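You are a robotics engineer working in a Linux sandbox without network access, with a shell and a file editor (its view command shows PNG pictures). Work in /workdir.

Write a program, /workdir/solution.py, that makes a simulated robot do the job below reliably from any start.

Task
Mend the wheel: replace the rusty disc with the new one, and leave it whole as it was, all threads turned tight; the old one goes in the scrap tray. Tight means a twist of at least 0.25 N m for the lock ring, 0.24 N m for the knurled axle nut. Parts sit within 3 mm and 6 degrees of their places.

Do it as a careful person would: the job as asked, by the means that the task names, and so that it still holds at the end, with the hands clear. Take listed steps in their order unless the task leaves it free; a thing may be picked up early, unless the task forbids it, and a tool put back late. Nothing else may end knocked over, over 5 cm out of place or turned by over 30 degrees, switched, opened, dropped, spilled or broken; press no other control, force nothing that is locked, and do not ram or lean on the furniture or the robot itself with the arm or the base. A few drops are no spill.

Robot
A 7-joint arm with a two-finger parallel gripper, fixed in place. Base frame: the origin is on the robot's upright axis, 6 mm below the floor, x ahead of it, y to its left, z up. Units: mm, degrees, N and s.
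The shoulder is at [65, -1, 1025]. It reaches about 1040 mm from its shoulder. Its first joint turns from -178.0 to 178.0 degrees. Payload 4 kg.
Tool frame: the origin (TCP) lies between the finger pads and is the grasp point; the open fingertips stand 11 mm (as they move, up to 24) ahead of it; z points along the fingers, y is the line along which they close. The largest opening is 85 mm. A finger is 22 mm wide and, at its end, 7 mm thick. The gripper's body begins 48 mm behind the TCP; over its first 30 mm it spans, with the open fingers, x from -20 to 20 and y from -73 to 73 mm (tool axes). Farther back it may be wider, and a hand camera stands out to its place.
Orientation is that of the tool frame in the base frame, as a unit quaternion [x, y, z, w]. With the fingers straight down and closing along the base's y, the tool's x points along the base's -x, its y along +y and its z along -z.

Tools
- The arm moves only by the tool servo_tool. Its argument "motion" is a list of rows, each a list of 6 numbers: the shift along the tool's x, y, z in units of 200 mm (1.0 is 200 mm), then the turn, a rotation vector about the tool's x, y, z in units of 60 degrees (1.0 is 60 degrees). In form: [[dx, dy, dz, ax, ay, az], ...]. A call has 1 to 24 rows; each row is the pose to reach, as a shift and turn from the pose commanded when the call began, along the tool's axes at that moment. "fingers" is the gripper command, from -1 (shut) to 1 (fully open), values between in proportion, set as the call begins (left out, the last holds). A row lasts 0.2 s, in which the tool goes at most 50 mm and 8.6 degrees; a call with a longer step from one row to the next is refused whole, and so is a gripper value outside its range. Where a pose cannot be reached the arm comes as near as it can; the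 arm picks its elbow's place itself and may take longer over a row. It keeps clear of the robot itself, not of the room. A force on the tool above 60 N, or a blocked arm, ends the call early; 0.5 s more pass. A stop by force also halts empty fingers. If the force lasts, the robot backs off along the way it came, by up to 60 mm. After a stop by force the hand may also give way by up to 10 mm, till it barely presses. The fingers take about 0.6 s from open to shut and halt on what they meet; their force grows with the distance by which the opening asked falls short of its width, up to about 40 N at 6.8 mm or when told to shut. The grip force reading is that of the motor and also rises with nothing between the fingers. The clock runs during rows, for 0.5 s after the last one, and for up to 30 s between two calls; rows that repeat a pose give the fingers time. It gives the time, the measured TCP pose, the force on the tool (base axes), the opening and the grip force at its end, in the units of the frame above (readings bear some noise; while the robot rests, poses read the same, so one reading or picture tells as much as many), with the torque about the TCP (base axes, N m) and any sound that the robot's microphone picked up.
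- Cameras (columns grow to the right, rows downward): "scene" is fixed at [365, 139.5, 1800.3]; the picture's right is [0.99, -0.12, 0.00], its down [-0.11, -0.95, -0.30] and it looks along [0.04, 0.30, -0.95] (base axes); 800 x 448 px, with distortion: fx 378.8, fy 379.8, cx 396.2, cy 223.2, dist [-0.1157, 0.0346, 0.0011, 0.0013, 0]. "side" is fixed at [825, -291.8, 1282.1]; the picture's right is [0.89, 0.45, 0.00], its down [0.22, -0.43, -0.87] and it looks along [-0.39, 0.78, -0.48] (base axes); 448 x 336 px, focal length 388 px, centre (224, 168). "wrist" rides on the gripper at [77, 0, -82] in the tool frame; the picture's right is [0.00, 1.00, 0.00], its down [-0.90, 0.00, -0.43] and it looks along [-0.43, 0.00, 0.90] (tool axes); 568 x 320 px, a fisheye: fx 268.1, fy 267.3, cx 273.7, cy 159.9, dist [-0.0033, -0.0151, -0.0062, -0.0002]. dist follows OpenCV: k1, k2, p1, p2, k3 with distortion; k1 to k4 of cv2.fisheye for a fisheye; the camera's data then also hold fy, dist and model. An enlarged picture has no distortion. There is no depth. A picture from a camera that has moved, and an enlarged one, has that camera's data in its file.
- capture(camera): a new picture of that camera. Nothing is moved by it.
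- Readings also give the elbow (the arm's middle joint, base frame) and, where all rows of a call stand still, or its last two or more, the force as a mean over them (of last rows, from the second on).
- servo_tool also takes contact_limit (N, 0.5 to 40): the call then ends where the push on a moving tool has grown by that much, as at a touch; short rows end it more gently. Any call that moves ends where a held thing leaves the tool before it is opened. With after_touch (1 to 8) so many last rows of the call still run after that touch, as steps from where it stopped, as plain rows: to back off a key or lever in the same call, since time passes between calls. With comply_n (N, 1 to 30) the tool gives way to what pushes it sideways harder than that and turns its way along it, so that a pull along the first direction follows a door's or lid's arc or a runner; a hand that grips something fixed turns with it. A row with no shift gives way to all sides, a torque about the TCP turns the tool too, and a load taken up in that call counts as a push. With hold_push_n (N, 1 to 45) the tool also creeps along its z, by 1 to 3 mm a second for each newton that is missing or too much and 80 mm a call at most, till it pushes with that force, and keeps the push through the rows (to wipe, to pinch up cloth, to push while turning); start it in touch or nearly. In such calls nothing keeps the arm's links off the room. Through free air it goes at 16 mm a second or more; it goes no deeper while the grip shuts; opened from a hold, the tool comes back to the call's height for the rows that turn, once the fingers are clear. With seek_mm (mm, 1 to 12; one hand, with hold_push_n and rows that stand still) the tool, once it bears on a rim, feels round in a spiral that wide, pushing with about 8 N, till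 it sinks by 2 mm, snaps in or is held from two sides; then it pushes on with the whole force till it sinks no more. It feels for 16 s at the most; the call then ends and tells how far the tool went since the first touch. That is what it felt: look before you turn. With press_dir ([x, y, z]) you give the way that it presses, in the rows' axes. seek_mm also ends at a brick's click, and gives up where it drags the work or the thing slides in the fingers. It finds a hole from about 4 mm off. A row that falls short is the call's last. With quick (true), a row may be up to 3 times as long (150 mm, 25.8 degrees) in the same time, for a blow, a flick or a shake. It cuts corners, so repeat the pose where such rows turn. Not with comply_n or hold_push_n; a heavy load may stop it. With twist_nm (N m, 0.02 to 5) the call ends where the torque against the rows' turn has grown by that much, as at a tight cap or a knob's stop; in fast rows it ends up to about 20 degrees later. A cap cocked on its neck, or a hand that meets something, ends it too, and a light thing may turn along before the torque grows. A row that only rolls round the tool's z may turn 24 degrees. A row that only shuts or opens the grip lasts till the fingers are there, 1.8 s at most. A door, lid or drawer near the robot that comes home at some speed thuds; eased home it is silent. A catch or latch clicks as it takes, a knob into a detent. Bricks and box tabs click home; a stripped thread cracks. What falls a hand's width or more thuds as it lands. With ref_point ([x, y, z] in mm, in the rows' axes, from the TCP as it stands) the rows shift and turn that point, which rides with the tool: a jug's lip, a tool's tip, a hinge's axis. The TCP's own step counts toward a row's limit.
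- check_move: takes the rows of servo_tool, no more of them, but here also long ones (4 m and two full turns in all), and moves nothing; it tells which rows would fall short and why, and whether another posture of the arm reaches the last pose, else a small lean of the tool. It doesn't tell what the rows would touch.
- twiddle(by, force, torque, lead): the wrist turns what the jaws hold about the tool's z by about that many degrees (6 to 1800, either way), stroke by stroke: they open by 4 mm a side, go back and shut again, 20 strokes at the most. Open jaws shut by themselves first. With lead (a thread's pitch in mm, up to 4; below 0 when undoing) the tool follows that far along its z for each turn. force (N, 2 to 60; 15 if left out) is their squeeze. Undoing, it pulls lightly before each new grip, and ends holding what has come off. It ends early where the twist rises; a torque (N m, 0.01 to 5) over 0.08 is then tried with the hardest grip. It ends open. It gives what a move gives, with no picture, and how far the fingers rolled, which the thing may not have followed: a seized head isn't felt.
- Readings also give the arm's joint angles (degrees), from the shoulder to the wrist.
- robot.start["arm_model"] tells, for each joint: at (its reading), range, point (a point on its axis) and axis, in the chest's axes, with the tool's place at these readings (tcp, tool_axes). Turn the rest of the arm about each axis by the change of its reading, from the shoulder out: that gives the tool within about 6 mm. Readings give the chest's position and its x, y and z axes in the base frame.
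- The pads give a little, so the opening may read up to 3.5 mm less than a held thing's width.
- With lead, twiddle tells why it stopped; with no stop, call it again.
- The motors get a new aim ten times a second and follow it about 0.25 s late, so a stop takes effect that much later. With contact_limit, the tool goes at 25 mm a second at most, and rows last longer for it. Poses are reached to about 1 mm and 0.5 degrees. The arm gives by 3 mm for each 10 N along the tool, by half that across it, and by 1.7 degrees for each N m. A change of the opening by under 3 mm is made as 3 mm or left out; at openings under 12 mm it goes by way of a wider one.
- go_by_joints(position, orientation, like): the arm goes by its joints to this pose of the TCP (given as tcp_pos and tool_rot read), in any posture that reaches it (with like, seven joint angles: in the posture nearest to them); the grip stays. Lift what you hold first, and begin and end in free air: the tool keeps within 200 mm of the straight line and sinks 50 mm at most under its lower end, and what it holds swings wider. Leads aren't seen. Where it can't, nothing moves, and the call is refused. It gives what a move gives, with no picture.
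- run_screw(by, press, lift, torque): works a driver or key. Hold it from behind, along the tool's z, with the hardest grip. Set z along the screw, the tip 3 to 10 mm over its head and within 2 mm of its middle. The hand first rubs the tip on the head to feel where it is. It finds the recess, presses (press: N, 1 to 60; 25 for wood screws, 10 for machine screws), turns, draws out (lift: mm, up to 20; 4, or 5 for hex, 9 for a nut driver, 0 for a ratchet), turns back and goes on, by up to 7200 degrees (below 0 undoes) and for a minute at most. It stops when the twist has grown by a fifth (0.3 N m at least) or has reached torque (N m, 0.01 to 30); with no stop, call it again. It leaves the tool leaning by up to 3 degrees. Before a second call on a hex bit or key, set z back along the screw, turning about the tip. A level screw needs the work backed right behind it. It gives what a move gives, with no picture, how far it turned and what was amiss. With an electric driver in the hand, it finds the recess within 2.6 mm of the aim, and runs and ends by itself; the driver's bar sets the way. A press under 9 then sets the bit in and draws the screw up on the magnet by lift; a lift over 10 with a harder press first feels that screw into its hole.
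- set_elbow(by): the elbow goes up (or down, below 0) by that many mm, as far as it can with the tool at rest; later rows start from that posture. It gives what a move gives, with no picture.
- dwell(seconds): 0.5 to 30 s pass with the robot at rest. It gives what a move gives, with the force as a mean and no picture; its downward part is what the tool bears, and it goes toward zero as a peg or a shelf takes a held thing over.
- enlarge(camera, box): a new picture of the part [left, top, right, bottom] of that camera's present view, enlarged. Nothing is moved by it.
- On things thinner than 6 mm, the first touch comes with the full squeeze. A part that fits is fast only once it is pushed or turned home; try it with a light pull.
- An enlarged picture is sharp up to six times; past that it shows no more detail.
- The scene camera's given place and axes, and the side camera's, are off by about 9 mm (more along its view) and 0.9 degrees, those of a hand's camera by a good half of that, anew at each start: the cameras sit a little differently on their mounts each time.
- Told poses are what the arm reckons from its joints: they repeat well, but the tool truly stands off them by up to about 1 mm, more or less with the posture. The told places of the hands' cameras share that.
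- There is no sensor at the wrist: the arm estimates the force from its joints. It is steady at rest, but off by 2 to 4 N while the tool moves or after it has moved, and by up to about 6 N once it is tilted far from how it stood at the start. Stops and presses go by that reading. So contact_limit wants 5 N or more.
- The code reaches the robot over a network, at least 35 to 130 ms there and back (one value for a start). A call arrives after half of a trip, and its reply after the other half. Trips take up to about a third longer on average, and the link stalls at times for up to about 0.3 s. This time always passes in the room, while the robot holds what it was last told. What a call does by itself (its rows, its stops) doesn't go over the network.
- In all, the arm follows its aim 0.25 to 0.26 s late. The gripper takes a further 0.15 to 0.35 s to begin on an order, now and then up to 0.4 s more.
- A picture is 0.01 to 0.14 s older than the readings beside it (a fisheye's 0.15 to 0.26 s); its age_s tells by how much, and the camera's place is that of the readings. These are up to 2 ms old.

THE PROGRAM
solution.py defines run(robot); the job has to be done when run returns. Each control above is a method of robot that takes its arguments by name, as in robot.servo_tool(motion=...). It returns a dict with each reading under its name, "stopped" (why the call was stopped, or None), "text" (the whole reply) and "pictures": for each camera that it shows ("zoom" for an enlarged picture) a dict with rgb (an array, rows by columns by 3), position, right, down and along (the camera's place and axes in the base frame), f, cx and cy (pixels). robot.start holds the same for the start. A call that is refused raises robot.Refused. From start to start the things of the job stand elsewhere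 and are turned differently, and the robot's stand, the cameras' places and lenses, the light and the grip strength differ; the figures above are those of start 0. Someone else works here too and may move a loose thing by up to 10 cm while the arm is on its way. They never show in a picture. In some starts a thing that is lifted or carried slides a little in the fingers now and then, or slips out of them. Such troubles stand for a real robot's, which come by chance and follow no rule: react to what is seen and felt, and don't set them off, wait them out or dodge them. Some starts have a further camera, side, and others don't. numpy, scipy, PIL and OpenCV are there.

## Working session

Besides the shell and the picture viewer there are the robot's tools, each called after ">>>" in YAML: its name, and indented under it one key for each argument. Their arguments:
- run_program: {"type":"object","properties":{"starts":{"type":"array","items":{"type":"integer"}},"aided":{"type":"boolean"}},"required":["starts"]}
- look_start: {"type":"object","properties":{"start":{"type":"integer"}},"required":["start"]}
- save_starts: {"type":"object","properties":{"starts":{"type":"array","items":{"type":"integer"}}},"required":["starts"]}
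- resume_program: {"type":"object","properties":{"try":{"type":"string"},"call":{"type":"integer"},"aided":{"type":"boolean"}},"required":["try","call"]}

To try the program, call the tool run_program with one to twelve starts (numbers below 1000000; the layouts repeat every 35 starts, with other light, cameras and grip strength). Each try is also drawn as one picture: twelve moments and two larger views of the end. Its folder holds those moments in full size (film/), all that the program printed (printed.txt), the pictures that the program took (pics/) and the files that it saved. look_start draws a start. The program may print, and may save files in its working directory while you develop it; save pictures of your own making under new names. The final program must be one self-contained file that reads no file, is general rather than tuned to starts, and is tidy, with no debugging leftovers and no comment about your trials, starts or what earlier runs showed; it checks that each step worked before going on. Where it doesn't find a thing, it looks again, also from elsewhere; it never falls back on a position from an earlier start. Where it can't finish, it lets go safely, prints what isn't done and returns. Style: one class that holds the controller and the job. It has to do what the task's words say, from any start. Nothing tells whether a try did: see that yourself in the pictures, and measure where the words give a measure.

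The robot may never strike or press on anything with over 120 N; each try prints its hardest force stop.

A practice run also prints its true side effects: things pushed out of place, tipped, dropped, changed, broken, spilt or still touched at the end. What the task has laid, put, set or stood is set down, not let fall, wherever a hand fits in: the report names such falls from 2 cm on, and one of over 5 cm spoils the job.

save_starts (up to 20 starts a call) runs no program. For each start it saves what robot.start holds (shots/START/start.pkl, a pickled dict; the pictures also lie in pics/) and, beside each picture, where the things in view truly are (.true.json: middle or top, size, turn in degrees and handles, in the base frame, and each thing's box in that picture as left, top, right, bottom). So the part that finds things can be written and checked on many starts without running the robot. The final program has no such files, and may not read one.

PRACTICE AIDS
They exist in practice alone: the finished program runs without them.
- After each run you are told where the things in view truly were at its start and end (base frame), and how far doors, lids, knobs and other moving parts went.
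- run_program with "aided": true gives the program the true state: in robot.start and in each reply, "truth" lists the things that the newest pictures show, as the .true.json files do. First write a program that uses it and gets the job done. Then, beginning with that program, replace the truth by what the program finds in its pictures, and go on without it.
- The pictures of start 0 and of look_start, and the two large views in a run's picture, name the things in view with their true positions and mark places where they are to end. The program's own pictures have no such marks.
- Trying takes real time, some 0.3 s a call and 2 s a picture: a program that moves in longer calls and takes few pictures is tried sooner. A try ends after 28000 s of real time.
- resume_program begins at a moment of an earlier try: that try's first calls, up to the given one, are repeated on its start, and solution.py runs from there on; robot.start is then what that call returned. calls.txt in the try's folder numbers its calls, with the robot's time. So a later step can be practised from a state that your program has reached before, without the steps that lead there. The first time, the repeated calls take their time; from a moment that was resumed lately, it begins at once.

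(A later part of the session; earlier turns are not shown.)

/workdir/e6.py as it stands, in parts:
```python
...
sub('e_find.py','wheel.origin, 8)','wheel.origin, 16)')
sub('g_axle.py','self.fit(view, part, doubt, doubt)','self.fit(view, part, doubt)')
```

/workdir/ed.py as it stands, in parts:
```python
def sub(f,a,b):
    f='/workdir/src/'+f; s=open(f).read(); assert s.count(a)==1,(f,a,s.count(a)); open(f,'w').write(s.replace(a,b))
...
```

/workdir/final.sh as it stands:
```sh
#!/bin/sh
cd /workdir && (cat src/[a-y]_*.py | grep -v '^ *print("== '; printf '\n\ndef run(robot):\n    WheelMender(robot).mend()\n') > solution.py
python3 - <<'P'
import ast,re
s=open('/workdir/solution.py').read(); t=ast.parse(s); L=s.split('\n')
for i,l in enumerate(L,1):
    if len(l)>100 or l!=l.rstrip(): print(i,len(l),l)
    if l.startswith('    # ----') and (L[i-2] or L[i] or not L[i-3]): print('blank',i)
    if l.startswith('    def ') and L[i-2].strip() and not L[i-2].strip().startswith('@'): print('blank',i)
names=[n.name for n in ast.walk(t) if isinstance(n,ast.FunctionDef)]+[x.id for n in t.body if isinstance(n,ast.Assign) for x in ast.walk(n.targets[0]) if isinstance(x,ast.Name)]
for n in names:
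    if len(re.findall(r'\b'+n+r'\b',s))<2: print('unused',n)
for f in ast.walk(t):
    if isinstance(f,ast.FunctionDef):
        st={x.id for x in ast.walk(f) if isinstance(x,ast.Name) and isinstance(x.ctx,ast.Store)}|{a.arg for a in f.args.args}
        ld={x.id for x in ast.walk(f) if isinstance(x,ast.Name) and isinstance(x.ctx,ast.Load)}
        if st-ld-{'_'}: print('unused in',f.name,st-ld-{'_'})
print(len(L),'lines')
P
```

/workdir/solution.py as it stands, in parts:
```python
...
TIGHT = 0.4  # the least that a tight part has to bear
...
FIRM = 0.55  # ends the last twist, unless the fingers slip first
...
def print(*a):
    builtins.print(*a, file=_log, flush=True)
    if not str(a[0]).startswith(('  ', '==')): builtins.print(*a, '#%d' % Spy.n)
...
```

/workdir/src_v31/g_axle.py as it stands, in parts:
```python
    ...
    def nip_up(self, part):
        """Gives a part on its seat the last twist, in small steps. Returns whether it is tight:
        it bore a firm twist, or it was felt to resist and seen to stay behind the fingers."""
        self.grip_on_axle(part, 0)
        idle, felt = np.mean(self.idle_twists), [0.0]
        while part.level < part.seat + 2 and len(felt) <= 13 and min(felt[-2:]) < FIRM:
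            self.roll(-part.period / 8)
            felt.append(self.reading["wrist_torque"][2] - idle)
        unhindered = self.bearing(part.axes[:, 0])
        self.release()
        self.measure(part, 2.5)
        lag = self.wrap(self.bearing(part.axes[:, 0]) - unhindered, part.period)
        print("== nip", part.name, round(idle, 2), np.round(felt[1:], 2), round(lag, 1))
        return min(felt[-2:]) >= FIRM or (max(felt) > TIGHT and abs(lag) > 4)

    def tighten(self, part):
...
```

>>> run_program:
  starts: [59,65,67,68,69,70,71,72]
  aided: true

```text
start 59: the program ran to its end; ended at 1391 s after 722 calls; force stops 0; side effects: none; picture: runs/032_start59/film.png
truly, at the start (base frame, mm): rear scooter wheel middle [467.0, 407.0, 820.0], turned -37.0 degrees; new disc middle [236.0, 598.0, 754.0], turned -88.0 degrees; axle spacer middle [467.0, 407.0, 853.0], turned -37.0 degrees; lock ring middle [467.0, 407.0, 834.0], turned 42.0 degrees; knurled axle nut middle [467.0, 407.0, 872.0], turned -37.0 degrees; rusty disc middle [467.0, 407.0, 821.0], turned -37.0 degrees; scrap tray top [767.0, 250.0, 752.0], turned -58.0 degrees
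truly, at the end (base frame, mm): rear scooter wheel middle [467.0, 407.0, 820.0], turned -37.0 degrees; new disc middle [468.0, 407.0, 821.0], turned -158.0 degrees; axle spacer middle [467.0, 407.0, 853.0], turned -75.0 degrees; lock ring middle [467.0, 407.0, 833.0], turned -111.0 degrees; knurled axle nut middle [467.0, 407.0, 872.0], turned 1.0 degrees; rusty disc middle [766.0, 248.0, 758.0], turned -62.0 degrees; scrap tray top [767.0, 250.0, 752.0], turned -58.0 degrees; leaflet middle [737.0, 680.0, 881.0], turned -39.0 degrees; scrap tray middle [767.0, 250.0, 762.0], turned -58.0 degrees
DROP ('axle nut', False) [([500.0, 353.0, 824.0], 0)] wheel [467. 407. 748.] #131
Trying again: the axle nut slipped out of the fingers. #131
DROP ('rusty disc', False) [([562.0, 357.0, 812.0], 0)] wheel [467. 407. 748.] #254
Trying again: the rusty disc slipped out of the fingers. #254
DROP ('lock ring', True) [([420.0, 399.0, 823.0], 0)] wheel [467. 407. 748.] #337
Trying again: the lock ring slipped out of the fingers. #337
Trying again: the spacer slipped out of the fingers. #436
DROP ('spacer', True) [([467.0, 407.0, 853.0], 0)] wheel [468. 407. 748.] #464
Trying again: the spacer slipped out of the fingers. #464
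DROP ('axle nut', True) [([445.0, 319.0, 804.0], 66)] wheel [467. 407. 748.] #515
Trying again: the axle nut slipped out of the fingers. #515
Trying again: the axle nut is not where it was. #525
Trying again: the axle nut slipped out of the fingers. #545
Trying again: the axle nut is not where it was. #556
Trying again: the axle nut is not where it was. #588
The wheel is mended. #719

start 65: the program ran to its end; ended at 1250 s after 690 calls; force stops 0; side effects: none; picture: runs/032_start65/film.png
truly, at the start (base frame, mm): rear scooter wheel middle [350.0, 623.0, 806.0], turned -53.0 degrees; new disc middle [95.0, 757.0, 741.0], turned -54.0 degrees; axle spacer middle [350.0, 623.0, 840.0], turned -53.0 degrees; lock ring middle [350.0, 623.0, 820.0], turned 129.0 degrees; knurled axle nut middle [350.0, 623.0, 858.0], turned -53.0 degrees; rusty disc middle [350.0, 623.0, 808.0], turned -53.0 degrees; scrap tray top [642.0, 431.0, 739.0], turned -28.0 degrees
truly, at the end (base frame, mm): rear scooter wheel middle [350.0, 623.0, 806.0], turned -53.0 degrees; new disc middle [350.0, 622.0, 808.0], turned -114.0 degrees; axle spacer middle [349.0, 623.0, 840.0], turned -85.0 degrees; lock ring middle [350.0, 623.0, 820.0], turned -64.0 degrees; knurled axle nut middle [350.0, 623.0, 858.0], turned -122.0 degrees; rusty disc middle [643.0, 430.0, 745.0], turned 8.0 degrees; scrap tray top [642.0, 431.0, 739.0], turned -28.0 degrees; leaflet middle [619.0, 865.0, 867.0], turned -48.0 degrees; scrap tray middle [642.0, 431.0, 749.0], turned -28.0 degrees
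DROP ('axle nut', False) [([391.0, 536.0, 787.0], 30)] wheel [350. 622. 735.] #131
Trying again: the axle nut slipped out of the fingers. #131
Trying again: the fingers met something on their way to the axle nut. #150
DROP ('spacer', False) [([119.0, 624.0, 747.0], 0)] wheel [350. 623. 735.] #196
Trying again: the spacer slipped out of the fingers. #196
DROP ('lock ring', False) [([356.0, 527.0, 794.0], 2)] wheel [350. 623. 735.] #260
Trying again: the lock ring slipped out of the fingers. #260
DROP ('rusty disc', False) [([422.0, 577.0, 803.0], 5)] wheel [350. 623. 735.] #305
Trying again: the rusty disc slipped out of the fingers. #305
DROP ('lock ring', True) [([338.0, 585.0, 815.0], 18)] wheel [350. 622. 735.] #410
Trying again: the lock ring slipped out of the fingers. #410
DROP ('axle nut', True) [([383.0, 532.0, 786.0], 26)] wheel [350. 623. 735.] #537
Trying again: the axle nut slipped out of the fingers. #537
The wheel is mended. #687

start 67: the program ran to its end; ended at 1130 s after 627 calls; force stops 0; side effects: none; picture: runs/032_start67/film.png
truly, at the start (base frame, mm): rear scooter wheel middle [600.0, 290.0, 821.0], turned -70.0 degrees; new disc middle [440.0, 553.0, 755.0], turned -8.0 degrees; axle spacer middle [600.0, 290.0, 854.0], turned -70.0 degrees; lock ring middle [600.0, 290.0, 834.0], turned -70.0 degrees; knurled axle nut middle [600.0, 290.0, 876.0], turned -93.0 degrees; rusty disc middle [600.0, 290.0, 822.0], turned -70.0 degrees; scrap tray top [801.0, 7.0, 753.0], turned -63.0 degrees
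truly, at the end (base frame, mm): rear scooter wheel middle [600.0, 290.0, 821.0], turned -70.0 degrees; new disc middle [600.0, 290.0, 822.0], turned -130.0 degrees; axle spacer middle [600.0, 290.0, 854.0], turned -26.0 degrees; lock ring middle [600.0, 290.0, 834.0], turned 63.0 degrees; knurled axle nut middle [600.0, 290.0, 873.0], turned -61.0 degrees; rusty disc middle [801.0, 7.0, 759.0], turned -97.0 degrees; scrap tray top [801.0, 7.0, 753.0], turned -63.0 degrees; leaflet middle [903.0, 446.0, 882.0], turned -59.0 degrees; scrap tray middle [801.0, 7.0, 763.0], turned -63.0 degrees
DROP ('spacer', False) [([565.0, 81.0, 764.0], 90)] wheel [601. 291. 749.] #140
Trying again: the spacer slipped out of the fingers. #140
Trying again: the spacer slipped out of the fingers. #167
Trying again: the new disc slipped out of the fingers. #294
DROP ('lock ring', True) [([600.0, 290.0, 834.0], 0)] wheel [601. 291. 749.] #345
Trying again: the lock ring slipped out of the fingers. #345
DROP ('axle nut', True) [([555.0, 299.0, 825.0], 0)] wheel [601. 291. 749.] #522
Trying again: the axle nut slipped out of the fingers. #522
The wheel is mended. #624

start 68: the program ran to its end; ended at 1271 s after 697 calls; force stops 0; side effects: none; picture: runs/032_start68/film.png
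truly, at the start (base frame, mm): rear scooter wheel middle [355.0, 472.0, 808.0], turned -41.0 degrees; new disc middle [135.0, 734.0, 743.0], turned 53.0 degrees; axle spacer middle [355.0, 472.0, 842.0], turned -41.0 degrees; lock ring middle [355.0, 472.0, 823.0], turned -177.0 degrees; knurled axle nut middle [355.0, 472.0, 860.0], turned -41.0 degrees; rusty disc middle [355.0, 472.0, 810.0], turned -42.0 degrees; scrap tray top [652.0, 289.0, 741.0], turned -15.0 degrees
truly, at the end (base frame, mm): rear scooter wheel middle [355.0, 472.0, 808.0], turned -41.0 degrees; new disc middle [355.0, 472.0, 810.0], turned -102.0 degrees; axle spacer middle [354.0, 472.0, 842.0], turned 57.0 degrees; lock ring middle [355.0, 472.0, 822.0], turned -39.0 degrees; knurled axle nut middle [355.0, 472.0, 860.0], turned -2.0 degrees; rusty disc middle [653.0, 289.0, 747.0], turned -4.0 degrees; scrap tray top [652.0, 289.0, 741.0], turned -15.0 degrees; leaflet middle [571.0, 696.0, 870.0], turned -38.0 degrees; scrap tray middle [652.0, 289.0, 751.0], turned -15.0 degrees
DROP ('axle nut', False) [([304.0, 494.0, 812.0], 0)] wheel [354. 472. 736.] #131
Trying again: the axle nut slipped out of the fingers. #131
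DROP ('spacer', False) [([290.0, 532.0, 801.0], 94)] wheel [354. 472. 736.] #178
Trying again: the spacer slipped out of the fingers. #178
Trying again: the spacer is not where it was. #212
DROP ('lock ring', False) [([397.0, 391.0, 795.0], 4)] wheel [354. 472. 736.] #285
Trying again: the lock ring slipped out of the fingers. #285
DROP ('rusty disc', False) [([500.0, 384.0, 779.0], 34)] wheel [354. 472. 736.] #330
Trying again: the rusty disc slipped out of the fingers. #330
DROP ('new disc', False) [([210.0, 556.0, 785.0], 27)] wheel [354. 472. 736.] #381
Trying again: the new disc slipped out of the fingers. #381
DROP ('lock ring', True) [([446.0, 302.0, 743.0], 0)] wheel [354. 472. 736.] #435
Trying again: the lock ring slipped out of the fingers. #435
Trying again: the axle nut slipped out of the fingers. #559
DROP ('axle nut', True) [([177.0, 549.0, 743.0], 0)] wheel [354. 472. 736.] #582
Trying again: the axle nut slipped out of the fingers. #582
The wheel is mended. #694

start 69: the program ran to its end; ended at 1269 s after 701 calls; force stops 0; side effects: none; picture: runs/032_start69/film.png
truly, at the start (base frame, mm): rear scooter wheel middle [337.0, 623.0, 810.0], turned -35.0 degrees; new disc middle [19.0, 807.0, 745.0], turned 138.0 degrees; axle spacer middle [337.0, 623.0, 844.0], turned -35.0 degrees; lock ring middle [337.0, 623.0, 824.0], turned -141.0 degrees; knurled axle nut middle [337.0, 623.0, 862.0], turned -35.0 degrees; rusty disc middle [337.0, 623.0, 812.0], turned -36.0 degrees; scrap tray top [591.0, 463.0, 743.0], turned -36.0 degrees; scrap tray middle [591.0, 463.0, 753.0], turned -36.0 degrees
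truly, at the end (base frame, mm): rear scooter wheel middle [337.0, 623.0, 810.0], turned -35.0 degrees; new disc middle [337.0, 623.0, 812.0], turned 86.0 degrees; axle spacer middle [337.0, 623.0, 844.0], turned -8.0 degrees; lock ring middle [337.0, 623.0, 824.0], turned 14.0 degrees; knurled axle nut middle [337.0, 623.0, 862.0], turned 163.0 degrees; rusty disc middle [592.0, 463.0, 749.0], turned 28.0 degrees; scrap tray top [591.0, 463.0, 743.0], turned -36.0 degrees; leaflet middle [410.0, 934.0, 871.0], turned -37.0 degrees; scrap tray middle [591.0, 463.0, 753.0], turned -36.0 degrees
DROP ('spacer', False) [([372.0, 539.0, 796.0], 140)] wheel [337. 623. 739.] #156
Trying again: the spacer slipped out of the fingers. #156
DROP ('lock ring', False) [([141.0, 661.0, 745.0], 0)] wheel [337. 623. 739.] #223
Trying again: the lock ring slipped out of the fingers. #223
DROP ('rusty disc', False) [([417.0, 572.0, 806.0], 5)] wheel [337. 623. 739.] #268
Trying again: the rusty disc slipped out of the fingers. #268
DROP ('lock ring', True) [([116.0, 662.0, 745.0], 0)] wheel [337. 623. 739.] #371
Trying again: the lock ring slipped out of the fingers. #371
DROP ('axle nut', True) [([264.0, 564.0, 793.0], 135)] wheel [337. 623. 739.] #506
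Trying again: the axle nut slipped out of the fingers. #506
Trying again: the axle nut is not where it was. #539
The wheel is mended. #698

start 70: the program ran to its end; ended at 930 s after 550 calls; force stops 0; side effects: none; picture: runs/032_start70/film.png
truly, at the start (base frame, mm): rear scooter wheel middle [436.0, 535.0, 818.0], turned -58.0 degrees; new disc middle [261.0, 804.0, 752.0], turned 123.0 degrees; axle spacer middle [436.0, 535.0, 851.0], turned -58.0 degrees; lock ring middle [436.0, 535.0, 832.0], turned 171.0 degrees; knurled axle nut middle [436.0, 535.0, 870.0], turned 46.0 degrees; rusty disc middle [436.0, 535.0, 819.0], turned -58.0 degrees; scrap tray top [640.0, 230.0, 750.0], turned -67.0 degrees
truly, at the end (base frame, mm): rear scooter wheel middle [436.0, 534.0, 818.0], turned -58.0 degrees; new disc middle [436.0, 534.0, 819.0], turned 61.0 degrees; axle spacer middle [436.0, 534.0, 851.0], turned 119.0 degrees; lock ring middle [436.0, 534.0, 831.0], turned -98.0 degrees; knurled axle nut middle [436.0, 534.0, 870.0], turned 114.0 degrees; rusty disc middle [640.0, 231.0, 756.0], turned -5.0 degrees; scrap tray top [640.0, 230.0, 750.0], turned -67.0 degrees; leaflet middle [734.0, 718.0, 879.0], turned -41.0 degrees; scrap tray middle [640.0, 230.0, 760.0], turned -67.0 degrees
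DROP ('axle nut', False) [([323.0, 603.0, 811.0], 0)] wheel [436. 534. 746.] #131
Trying again: the axle nut slipped out of the fingers. #131
DROP ('rusty disc', False) [([566.0, 342.0, 770.0], 15)] wheel [436. 534. 746.] #244
Trying again: the rusty disc slipped out of the fingers. #244
DROP ('new disc', False) [([157.0, 694.0, 752.0], 0)] wheel [436. 534. 746.] #295
Trying again: the new disc slipped out of the fingers. #295
Trying again: the spacer is not where it was. #415
The wheel is mended. #547

start 71: the program ran to its end; ended at 1069 s after 614 calls; force stops 0; side effects: none; picture: runs/032_start71/film.png
truly, at the start (base frame, mm): rear scooter wheel middle [391.0, 536.0, 818.0], turned -29.0 degrees; new disc middle [175.0, 795.0, 753.0], turned -161.0 degrees; axle spacer middle [391.0, 536.0, 851.0], turned -29.0 degrees; lock ring middle [391.0, 536.0, 832.0], turned -176.0 degrees; knurled axle nut middle [391.0, 536.0, 870.0], turned -29.0 degrees; rusty disc middle [391.0, 536.0, 819.0], turned -29.0 degrees; scrap tray top [654.0, 296.0, 750.0], turned -33.0 degrees
truly, at the end (base frame, mm): rear scooter wheel middle [391.0, 536.0, 818.0], turned -29.0 degrees; new disc middle [391.0, 536.0, 819.0], turned 91.0 degrees; axle spacer middle [391.0, 536.0, 851.0], turned -53.0 degrees; lock ring middle [391.0, 536.0, 831.0], turned 102.0 degrees; knurled axle nut middle [391.0, 536.0, 870.0], turned -73.0 degrees; rusty disc middle [653.0, 296.0, 757.0], turned -147.0 degrees; scrap tray top [654.0, 296.0, 750.0], turned -33.0 degrees; leaflet middle [671.0, 760.0, 879.0], turned -28.0 degrees; scrap tray middle [654.0, 296.0, 760.0], turned -33.0 degrees
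Trying again: the spacer slipped out of the fingers. #154
DROP ('lock ring', False) [([300.0, 558.0, 806.0], 1)] wheel [391. 536. 746.] #221
Trying again: the lock ring slipped out of the fingers. #221
Trying again: the rusty disc slipped out of the fingers. #264
DROP ('rusty disc', False) [([429.0, 501.0, 842.0], 50)] wheel [391. 537. 746.] #287
Trying again: the rusty disc slipped out of the fingers. #287
DROP ('axle nut', True) [([391.0, 536.0, 879.0], 0)] wheel [391. 537. 746.] #508
Trying again: the axle nut slipped out of the fingers. #508
The wheel is mended. #611

start 72: the program ran to its end; ended at 1143 s after 640 calls; force stops 0; side effects: none; picture: runs/032_start72/film.png
truly, at the start (base frame, mm): rear scooter wheel middle [468.0, 485.0, 804.0], turned -54.0 degrees; new disc middle [221.0, 653.0, 739.0], turned -10.0 degrees; axle spacer middle [468.0, 485.0, 838.0], turned -54.0 degrees; lock ring middle [468.0, 485.0, 818.0], turned -54.0 degrees; knurled axle nut middle [468.0, 485.0, 857.0], turned 71.0 degrees; rusty disc middle [468.0, 485.0, 806.0], turned -54.0 degrees; scrap tray top [781.0, 201.0, 737.0], turned -42.0 degrees
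truly, at the end (base frame, mm): rear scooter wheel middle [468.0, 485.0, 804.0], turned -54.0 degrees; new disc middle [467.0, 485.0, 806.0], turned 126.0 degrees; axle spacer middle [467.0, 485.0, 838.0], turned -87.0 degrees; lock ring middle [468.0, 485.0, 818.0], turned 8.0 degrees; knurled axle nut middle [468.0, 485.0, 856.0], turned -110.0 degrees; rusty disc middle [782.0, 199.0, 743.0], turned 17.0 degrees; scrap tray top [781.0, 201.0, 737.0], turned -42.0 degrees; leaflet middle [735.0, 703.0, 866.0], turned -50.0 degrees
DROP ('spacer', False) [([536.0, 314.0, 745.0], 0)] wheel [467. 486. 733.] #156
Trying again: the spacer slipped out of the fingers. #156
DROP ('lock ring', False) [([468.0, 485.0, 821.0], 0)] wheel [467. 485. 733.] #230
Trying again: the lock ring slipped out of the fingers. #230
DROP ('rusty disc', False) [([528.0, 431.0, 806.0], 10)] wheel [467. 486. 733.] #290
Trying again: the rusty disc slipped out of the fingers. #290
Trying again: the rusty disc slipped out of the fingers. #310
DROP ('new disc', False) [([371.0, 476.0, 800.0], 5)] wheel [467. 486. 733.] #364
Trying again: the new disc slipped out of the fingers. #364
Trying again: the axle nut slipped out of the fingers. #522
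The wheel is mended. #637
```

```bash
cd /workdir && python3 - <<'E'
from ed import *
sub('g_axle.py','''        return min(felt[-2:]) >= FIRM or (max(felt) > TIGHT and abs(lag) > 4)
''','''        tight = min(felt[-2:]) >= FIRM or (max(felt) > TIGHT and abs(lag) > 4)
        if tight:
            print(f"The {part.name} is tight: it bore {max(felt):.2f} N m.")
        return tight
''')
E
rm -rf src_v32; cp -r src src_v32; ./final.sh; grep -n "print(\|open(\|truth" solution.py; cp solution.py final_v1.py
```

```text
unused run
unused __init__
1338 lines
1227:            print(f"The {part.name} is tight: it bore {max(felt):.2f} N m.")
1273:                print(f"Trying again: {mishap}.")
1330:            print("The wheel is mended.")
1332:            print(f"Stopped: {reason}. Not done: {'; '.join(step[0] for step in steps)}.")
```

>>> run_program:
  starts: [108,110,112,114,116,118,120,122,124,126,128,130]

```text
start 108: the program ran to its end; ended at 789 s after 496 calls; force stops 0; side effects: none; picture: runs/033_start108/film.png
truly, at the start (base frame, mm): rear scooter wheel middle [557.0, 264.0, 818.0], turned -67.0 degrees; new disc middle [444.0, 592.0, 752.0], turned 63.0 degrees; axle spacer middle [557.0, 264.0, 851.0], turned -67.0 degrees; lock ring middle [557.0, 264.0, 831.0], turned -67.0 degrees; knurled axle nut middle [557.0, 264.0, 870.0], turned -67.0 degrees; rusty disc middle [557.0, 264.0, 819.0], turned -67.0 degrees; scrap tray top [607.0, -57.0, 750.0], turned -58.0 degrees
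truly, at the end (base frame, mm): rear scooter wheel middle [557.0, 264.0, 818.0], turned -67.0 degrees; new disc middle [557.0, 264.0, 819.0], turned -7.0 degrees; axle spacer middle [556.0, 264.0, 851.0], turned -68.0 degrees; lock ring middle [557.0, 264.0, 831.0], turned 31.0 degrees; knurled axle nut middle [557.0, 264.0, 870.0], turned -102.0 degrees; rusty disc middle [609.0, -57.0, 756.0], turned -101.0 degrees; scrap tray top [607.0, -57.0, 750.0], turned -58.0 degrees; leaflet middle [897.0, 275.0, 879.0], turned -65.0 degrees; scrap tray middle [607.0, -57.0, 760.0], turned -58.0 degrees
The lock ring is tight: it bore 0.66 N m.
The axle nut is tight: it bore 0.66 N m.
The wheel is mended.

start 110: the program ran to its end; ended at 782 s after 488 calls; force stops 0; side effects: none; picture: runs/033_start110/film.png
truly, at the start (base frame, mm): rear scooter wheel middle [418.0, 476.0, 815.0], turned -46.0 degrees; new disc middle [181.0, 632.0, 750.0], turned -126.0 degrees; axle spacer middle [418.0, 476.0, 849.0], turned -46.0 degrees; lock ring middle [418.0, 476.0, 829.0], turned -46.0 degrees; knurled axle nut middle [418.0, 476.0, 869.0], turned -3.0 degrees; rusty disc middle [418.0, 476.0, 817.0], turned -46.0 degrees; scrap tray top [663.0, 327.0, 748.0], turned -39.0 degrees
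truly, at the end (base frame, mm): rear scooter wheel middle [418.0, 476.0, 815.0], turned -46.0 degrees; new disc middle [418.0, 476.0, 817.0], turned 133.0 degrees; axle spacer middle [418.0, 475.0, 849.0], turned -45.0 degrees; lock ring middle [418.0, 476.0, 829.0], turned 18.0 degrees; knurled axle nut middle [418.0, 476.0, 867.0], turned 7.0 degrees; rusty disc middle [663.0, 328.0, 754.0], turned -70.0 degrees; scrap tray top [663.0, 327.0, 748.0], turned -39.0 degrees; leaflet middle [712.0, 621.0, 876.0], turned -50.0 degrees; scrap tray middle [663.0, 327.0, 758.0], turned -39.0 degrees
The lock ring is tight: it bore 0.83 N m.
The axle nut is tight: it bore 0.61 N m.
The wheel is mended.

start 112: the program ran to its end; ended at 859 s after 519 calls; force stops 0; side effects: none; picture: runs/033_start112/film.png
truly, at the start (base frame, mm): rear scooter wheel middle [424.0, 406.0, 808.0], turned -47.0 degrees; new disc middle [202.0, 636.0, 742.0], turned 86.0 degrees; axle spacer middle [424.0, 406.0, 841.0], turned -47.0 degrees; lock ring middle [424.0, 406.0, 821.0], turned -47.0 degrees; knurled axle nut middle [424.0, 406.0, 861.0], turned 32.0 degrees; rusty disc middle [424.0, 406.0, 809.0], turned -47.0 degrees; scrap tray top [733.0, 219.0, 740.0], turned -37.0 degrees
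truly, at the end (base frame, mm): rear scooter wheel middle [424.0, 406.0, 808.0], turned -47.0 degrees; new disc middle [424.0, 406.0, 809.0], turned 13.0 degrees; axle spacer middle [424.0, 405.0, 841.0], turned -45.0 degrees; lock ring middle [424.0, 406.0, 821.0], turned -168.0 degrees; knurled axle nut middle [424.0, 406.0, 860.0], turned -20.0 degrees; rusty disc middle [732.0, 217.0, 746.0], turned -75.0 degrees; scrap tray top [733.0, 219.0, 740.0], turned -37.0 degrees; leaflet middle [690.0, 594.0, 869.0], turned -38.0 degrees; scrap tray middle [733.0, 219.0, 750.0], turned -37.0 degrees
Trying again: the lock ring slipped out of the fingers.
The lock ring is tight: it bore 0.75 N m.
Trying again: the axle nut is not where it was.
The axle nut is tight: it bore 0.73 N m.
The wheel is mended.

start 114: the program ran to its end; ended at 956 s after 550 calls; force stops 0; side effects: none; picture: runs/033_start114/film.png
truly, at the start (base frame, mm): rear scooter wheel middle [500.0, 396.0, 813.0], turned -65.0 degrees; new disc middle [421.0, 696.0, 748.0], turned 122.0 degrees; axle spacer middle [500.0, 396.0, 847.0], turned -65.0 degrees; lock ring middle [500.0, 396.0, 827.0], turned -64.0 degrees; knurled axle nut middle [500.0, 396.0, 866.0], turned 161.0 degrees; rusty disc middle [500.0, 396.0, 815.0], turned -65.0 degrees; scrap tray top [782.0, 73.0, 746.0], turned -56.0 degrees
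truly, at the end (base frame, mm): rear scooter wheel middle [500.0, 396.0, 813.0], turned -65.0 degrees; new disc middle [500.0, 396.0, 815.0], turned 55.0 degrees; axle spacer middle [500.0, 397.0, 847.0], turned -73.0 degrees; lock ring middle [500.0, 396.0, 827.0], turned 141.0 degrees; knurled axle nut middle [500.0, 396.0, 865.0], turned -55.0 degrees; rusty disc middle [782.0, 72.0, 752.0], turned -101.0 degrees; scrap tray top [782.0, 73.0, 746.0], turned -56.0 degrees; leaflet middle [874.0, 435.0, 874.0], turned -51.0 degrees
Trying again: the axle nut slipped out of the fingers.
Trying again: the lock ring slipped out of the fingers.
The lock ring is tight: it bore 0.75 N m.
The axle nut is tight: it bore 0.64 N m.
The wheel is mended.

start 116: the program ran to its end; ended at 851 s after 523 calls; force stops 0; side effects: none; picture: runs/033_start116/film.png
truly, at the start (base frame, mm): rear scooter wheel middle [427.0, 445.0, 804.0], turned -61.0 degrees; new disc middle [217.0, 688.0, 738.0], turned 98.0 degrees; axle spacer middle [427.0, 445.0, 837.0], turned -61.0 degrees; lock ring middle [427.0, 445.0, 817.0], turned -61.0 degrees; knurled axle nut middle [427.0, 445.0, 856.0], turned 122.0 degrees; rusty disc middle [427.0, 445.0, 805.0], turned -61.0 degrees; scrap tray top [678.0, 195.0, 736.0], turned -75.0 degrees
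truly, at the end (base frame, mm): rear scooter wheel middle [427.0, 445.0, 804.0], turned -61.0 degrees; new disc middle [427.0, 446.0, 805.0], turned -1.0 degrees; axle spacer middle [427.0, 446.0, 837.0], turned -3.0 degrees; lock ring middle [427.0, 445.0, 817.0], turned 5.0 degrees; knurled axle nut middle [427.0, 445.0, 856.0], turned 131.0 degrees; rusty disc middle [679.0, 195.0, 742.0], turned -92.0 degrees; scrap tray top [678.0, 195.0, 736.0], turned -75.0 degrees; leaflet middle [688.0, 674.0, 865.0], turned -52.0 degrees; scrap tray middle [678.0, 195.0, 746.0], turned -75.0 degrees
Trying again: the rusty disc slipped out of the fingers.
The lock ring is tight: it bore 0.88 N m.
Trying again: the spacer slipped out of the fingers.
The axle nut is tight: it bore 0.61 N m.
The wheel is mended.

start 118: the program ran to its end; ended at 818 s after 481 calls; force stops 0; side effects: none; picture: runs/033_start118/film.png
truly, at the start (base frame, mm): rear scooter wheel middle [576.0, 373.0, 810.0], turned -42.0 degrees; new disc middle [271.0, 636.0, 745.0], turned 98.0 degrees; axle spacer middle [576.0, 373.0, 844.0], turned -42.0 degrees; lock ring middle [576.0, 373.0, 824.0], turned -42.0 degrees; knurled axle nut middle [576.0, 373.0, 865.0], turned -173.0 degrees; rusty disc middle [576.0, 373.0, 812.0], turned -42.0 degrees; scrap tray top [733.0, 80.0, 743.0], turned -66.0 degrees
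truly, at the end (base frame, mm): rear scooter wheel middle [575.0, 373.0, 810.0], turned -42.0 degrees; new disc middle [575.0, 373.0, 812.0], turned 19.0 degrees; axle spacer middle [575.0, 372.0, 844.0], turned -112.0 degrees; lock ring middle [575.0, 373.0, 824.0], turned -15.0 degrees; knurled axle nut middle [575.0, 373.0, 862.0], turned -137.0 degrees; rusty disc middle [734.0, 81.0, 749.0], turned -71.0 degrees; scrap tray top [733.0, 80.0, 743.0], turned -66.0 degrees; leaflet middle [897.0, 525.0, 872.0], turned -60.0 degrees; scrap tray middle [733.0, 80.0, 753.0], turned -66.0 degrees
The lock ring is tight: it bore 0.60 N m.
Trying again: the spacer is not where it was.
The axle nut is tight: it bore 0.65 N m.
The wheel is mended.

start 120: the program ran to its end; ended at 793 s after 488 calls; force stops 0; side effects: none; picture: runs/033_start120/film.png
truly, at the start (base frame, mm): rear scooter wheel middle [528.0, 323.0, 818.0], turned -52.0 degrees; new disc middle [280.0, 610.0, 752.0], turned 76.0 degrees; axle spacer middle [528.0, 323.0, 851.0], turned -52.0 degrees; lock ring middle [528.0, 323.0, 832.0], turned -170.0 degrees; knurled axle nut middle [528.0, 323.0, 873.0], turned -98.0 degrees; rusty disc middle [528.0, 323.0, 819.0], turned -52.0 degrees; scrap tray top [679.0, 3.0, 750.0], turned -48.0 degrees; scrap tray middle [679.0, 3.0, 760.0], turned -48.0 degrees
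truly, at the end (base frame, mm): rear scooter wheel middle [527.0, 323.0, 818.0], turned -52.0 degrees; new disc middle [527.0, 322.0, 819.0], turned 8.0 degrees; axle spacer middle [527.0, 322.0, 851.0], turned -57.0 degrees; lock ring middle [527.0, 323.0, 831.0], turned 115.0 degrees; knurled axle nut middle [527.0, 323.0, 870.0], turned -66.0 degrees; rusty disc middle [680.0, 3.0, 756.0], turned -86.0 degrees; scrap tray top [679.0, 3.0, 750.0], turned -48.0 degrees; leaflet middle [818.0, 455.0, 879.0], turned -50.0 degrees; scrap tray middle [679.0, 3.0, 760.0], turned -48.0 degrees
Trying again: the lock ring is not where it was.
The lock ring is tight: it bore 0.58 N m.
The axle nut is tight: it bore 0.62 N m.
The wheel is mended.

start 122: the program ran to its end; ended at 764 s after 478 calls; force stops 0; side effects: none; picture: runs/033_start122/film.png
truly, at the start (base frame, mm): rear scooter wheel middle [562.0, 244.0, 820.0], turned -59.0 degrees; new disc middle [363.0, 502.0, 755.0], turned -161.0 degrees; axle spacer middle [562.0, 244.0, 854.0], turned -59.0 degrees; lock ring middle [562.0, 244.0, 834.0], turned -59.0 degrees; knurled axle nut middle [562.0, 244.0, 872.0], turned -59.0 degrees; rusty disc middle [562.0, 244.0, 822.0], turned -59.0 degrees; scrap tray top [722.0, -36.0, 753.0], turned -80.0 degrees; scrap tray middle [722.0, -36.0, 763.0], turned -80.0 degrees
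truly, at the end (base frame, mm): rear scooter wheel middle [561.0, 244.0, 820.0], turned -59.0 degrees; new disc middle [561.0, 244.0, 822.0], turned 121.0 degrees; axle spacer middle [561.0, 244.0, 854.0], turned -62.0 degrees; lock ring middle [561.0, 244.0, 834.0], turned 18.0 degrees; knurled axle nut middle [561.0, 244.0, 872.0], turned -103.0 degrees; rusty disc middle [734.0, -32.0, 759.0], turned -89.0 degrees; scrap tray top [722.0, -36.0, 753.0], turned -80.0 degrees; leaflet middle [877.0, 355.0, 881.0], turned -65.0 degrees; scrap tray middle [722.0, -36.0, 763.0], turned -80.0 degrees
The lock ring is tight: it bore 0.72 N m.
The axle nut is tight: it bore 0.63 N m.
The wheel is mended.

start 124: the program ran to its end; ended at 766 s after 469 calls; force stops 0; side effects: none; picture: runs/033_start124/film.png
truly, at the start (base frame, mm): rear scooter wheel middle [518.0, 347.0, 806.0], turned -38.0 degrees; new disc middle [291.0, 601.0, 741.0], turned 21.0 degrees; axle spacer middle [518.0, 347.0, 840.0], turned -38.0 degrees; lock ring middle [518.0, 347.0, 820.0], turned -38.0 degrees; knurled axle nut middle [518.0, 347.0, 859.0], turned -92.0 degrees; rusty disc middle [518.0, 347.0, 808.0], turned -38.0 degrees; scrap tray top [660.0, 29.0, 739.0], turned -50.0 degrees
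truly, at the end (base frame, mm): rear scooter wheel middle [518.0, 347.0, 806.0], turned -38.0 degrees; new disc middle [518.0, 346.0, 808.0], turned -38.0 degrees; axle spacer middle [517.0, 347.0, 840.0], turned -52.0 degrees; lock ring middle [518.0, 347.0, 820.0], turned 32.0 degrees; knurled axle nut middle [518.0, 347.0, 858.0], turned -92.0 degrees; rusty disc middle [658.0, 28.0, 745.0], turned -72.0 degrees; scrap tray top [660.0, 29.0, 739.0], turned -50.0 degrees; leaflet middle [862.0, 537.0, 867.0], turned -48.0 degrees; scrap tray middle [660.0, 29.0, 749.0], turned -50.0 degrees
The lock ring is tight: it bore 0.76 N m.
The axle nut is tight: it bore 0.74 N m.
The wheel is mended.

start 126: the program ran to its end; ended at 779 s after 479 calls; force stops 0; side effects: none; picture: runs/033_start126/film.png
truly, at the start (base frame, mm): rear scooter wheel middle [485.0, 527.0, 820.0], turned -49.0 degrees; new disc middle [177.0, 634.0, 755.0], turned -86.0 degrees; axle spacer middle [485.0, 527.0, 854.0], turned -49.0 degrees; lock ring middle [485.0, 527.0, 834.0], turned -49.0 degrees; knurled axle nut middle [485.0, 527.0, 875.0], turned 93.0 degrees; rusty disc middle [485.0, 527.0, 822.0], turned -49.0 degrees; scrap tray top [637.0, 252.0, 753.0], turned -60.0 degrees
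truly, at the end (base frame, mm): rear scooter wheel middle [485.0, 527.0, 820.0], turned -49.0 degrees; new disc middle [485.0, 527.0, 822.0], turned -169.0 degrees; axle spacer middle [484.0, 527.0, 854.0], turned -50.0 degrees; lock ring middle [485.0, 527.0, 834.0], turned 9.0 degrees; knurled axle nut middle [485.0, 527.0, 872.0], turned 101.0 degrees; rusty disc middle [639.0, 252.0, 759.0], turned -76.0 degrees; scrap tray top [637.0, 252.0, 753.0], turned -60.0 degrees; leaflet middle [745.0, 718.0, 882.0], turned -38.0 degrees; scrap tray middle [637.0, 252.0, 763.0], turned -60.0 degrees
The lock ring is tight: it bore 0.67 N m.
The axle nut is tight: it bore 0.58 N m.
The wheel is mended.

start 128: the program ran to its end; ended at 886 s after 533 calls; force stops 0; side effects: none; picture: runs/033_start128/film.png
truly, at the start (base frame, mm): rear scooter wheel middle [530.0, 470.0, 816.0], turned -51.0 degrees; new disc middle [285.0, 634.0, 751.0], turned 84.0 degrees; axle spacer middle [530.0, 470.0, 850.0], turned -51.0 degrees; lock ring middle [530.0, 470.0, 830.0], turned -51.0 degrees; knurled axle nut middle [530.0, 470.0, 870.0], turned 19.0 degrees; rusty disc middle [530.0, 470.0, 818.0], turned -51.0 degrees; scrap tray top [787.0, 233.0, 749.0], turned -18.0 degrees
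truly, at the end (base frame, mm): rear scooter wheel middle [530.0, 470.0, 816.0], turned -51.0 degrees; new disc middle [530.0, 470.0, 818.0], turned 8.0 degrees; axle spacer middle [529.0, 471.0, 850.0], turned -47.0 degrees; lock ring middle [530.0, 470.0, 830.0], turned 9.0 degrees; knurled axle nut middle [530.0, 470.0, 868.0], turned 143.0 degrees; rusty disc middle [788.0, 232.0, 755.0], turned -77.0 degrees; scrap tray top [787.0, 233.0, 749.0], turned -18.0 degrees; leaflet middle [702.0, 732.0, 877.0], turned -41.0 degrees; scrap tray middle [787.0, 233.0, 759.0], turned -18.0 degrees
Trying again: the rusty disc slipped out of the fingers.
The lock ring is tight: it bore 0.74 N m.
Trying again: the spacer did not go down the axle.
Trying again: the axle nut is not where it was.
The axle nut is tight: it bore 0.65 N m.
The wheel is mended.

start 130: the program ran to its end; ended at 799 s after 489 calls; force stops 0; side effects: none; picture: runs/033_start130/film.png
truly, at the start (base frame, mm): rear scooter wheel middle [429.0, 547.0, 810.0], turned -43.0 degrees; new disc middle [154.0, 776.0, 745.0], turned 11.0 degrees; axle spacer middle [429.0, 547.0, 844.0], turned -43.0 degrees; lock ring middle [429.0, 547.0, 824.0], turned -43.0 degrees; knurled axle nut middle [429.0, 547.0, 865.0], turned 177.0 degrees; rusty disc middle [429.0, 547.0, 812.0], turned -43.0 degrees; scrap tray top [675.0, 381.0, 743.0], turned -39.0 degrees
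truly, at the end (base frame, mm): rear scooter wheel middle [429.0, 546.0, 810.0], turned -43.0 degrees; new disc middle [430.0, 546.0, 812.0], turned -43.0 degrees; axle spacer middle [429.0, 546.0, 844.0], turned -44.0 degrees; lock ring middle [429.0, 546.0, 824.0], turned 19.0 degrees; knurled axle nut middle [429.0, 546.0, 862.0], turned -146.0 degrees; rusty disc middle [676.0, 380.0, 749.0], turned -67.0 degrees; scrap tray top [675.0, 381.0, 743.0], turned -39.0 degrees; leaflet middle [642.0, 774.0, 871.0], turned -38.0 degrees; scrap tray middle [675.0, 381.0, 753.0], turned -39.0 degrees
The lock ring is tight: it bore 0.73 N m.
The axle nut is tight: it bore 0.59 N m.
The wheel is mended.
```

```bash
cd /workdir && ls && cmp solution.py final_v1.py && wc solution.py && ls runs | tail -15
```

```text
body.py
body_drop.py
body_many.py
body_t.py
cal0.npy
ds.py
ds18.pkl
e1.py
e2.py
e3.py
e4.py
e5.py
e6.py
e7.py
e8.py
ed.py
ep.pkl
exp_t.py
final.sh
final_v1.py
lay.py
lg.sh
mk.sh
mont.py
nip.py
o1.txt
o2.txt
off.py
old
ov.py
ov.txt
pics
pv.py
runs
shots
solution.py
spy.py
src
src_v18
src_v20
src_v29
src_v31
src_v32
start0
t1.py
t10.py
t11.py
t12.py
t13.py
t14.py
t15.py
t16.py
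t17.py
t18.py
t19.py
t2.py
t20.py
t21.py
t22.py
t23.py
t24.py
t25.py
t26.py
t27.py
t28.py
t29.py
t3.py
t30.py
t31.py
zt.pkl
 1337  7904 69377 solution.py
032_start70
032_start71
032_start72
033_start108
033_start110
033_start112
033_start114
033_start116
033_start118
033_start120
033_start122
033_start124
033_start126
033_start128
033_start130
```

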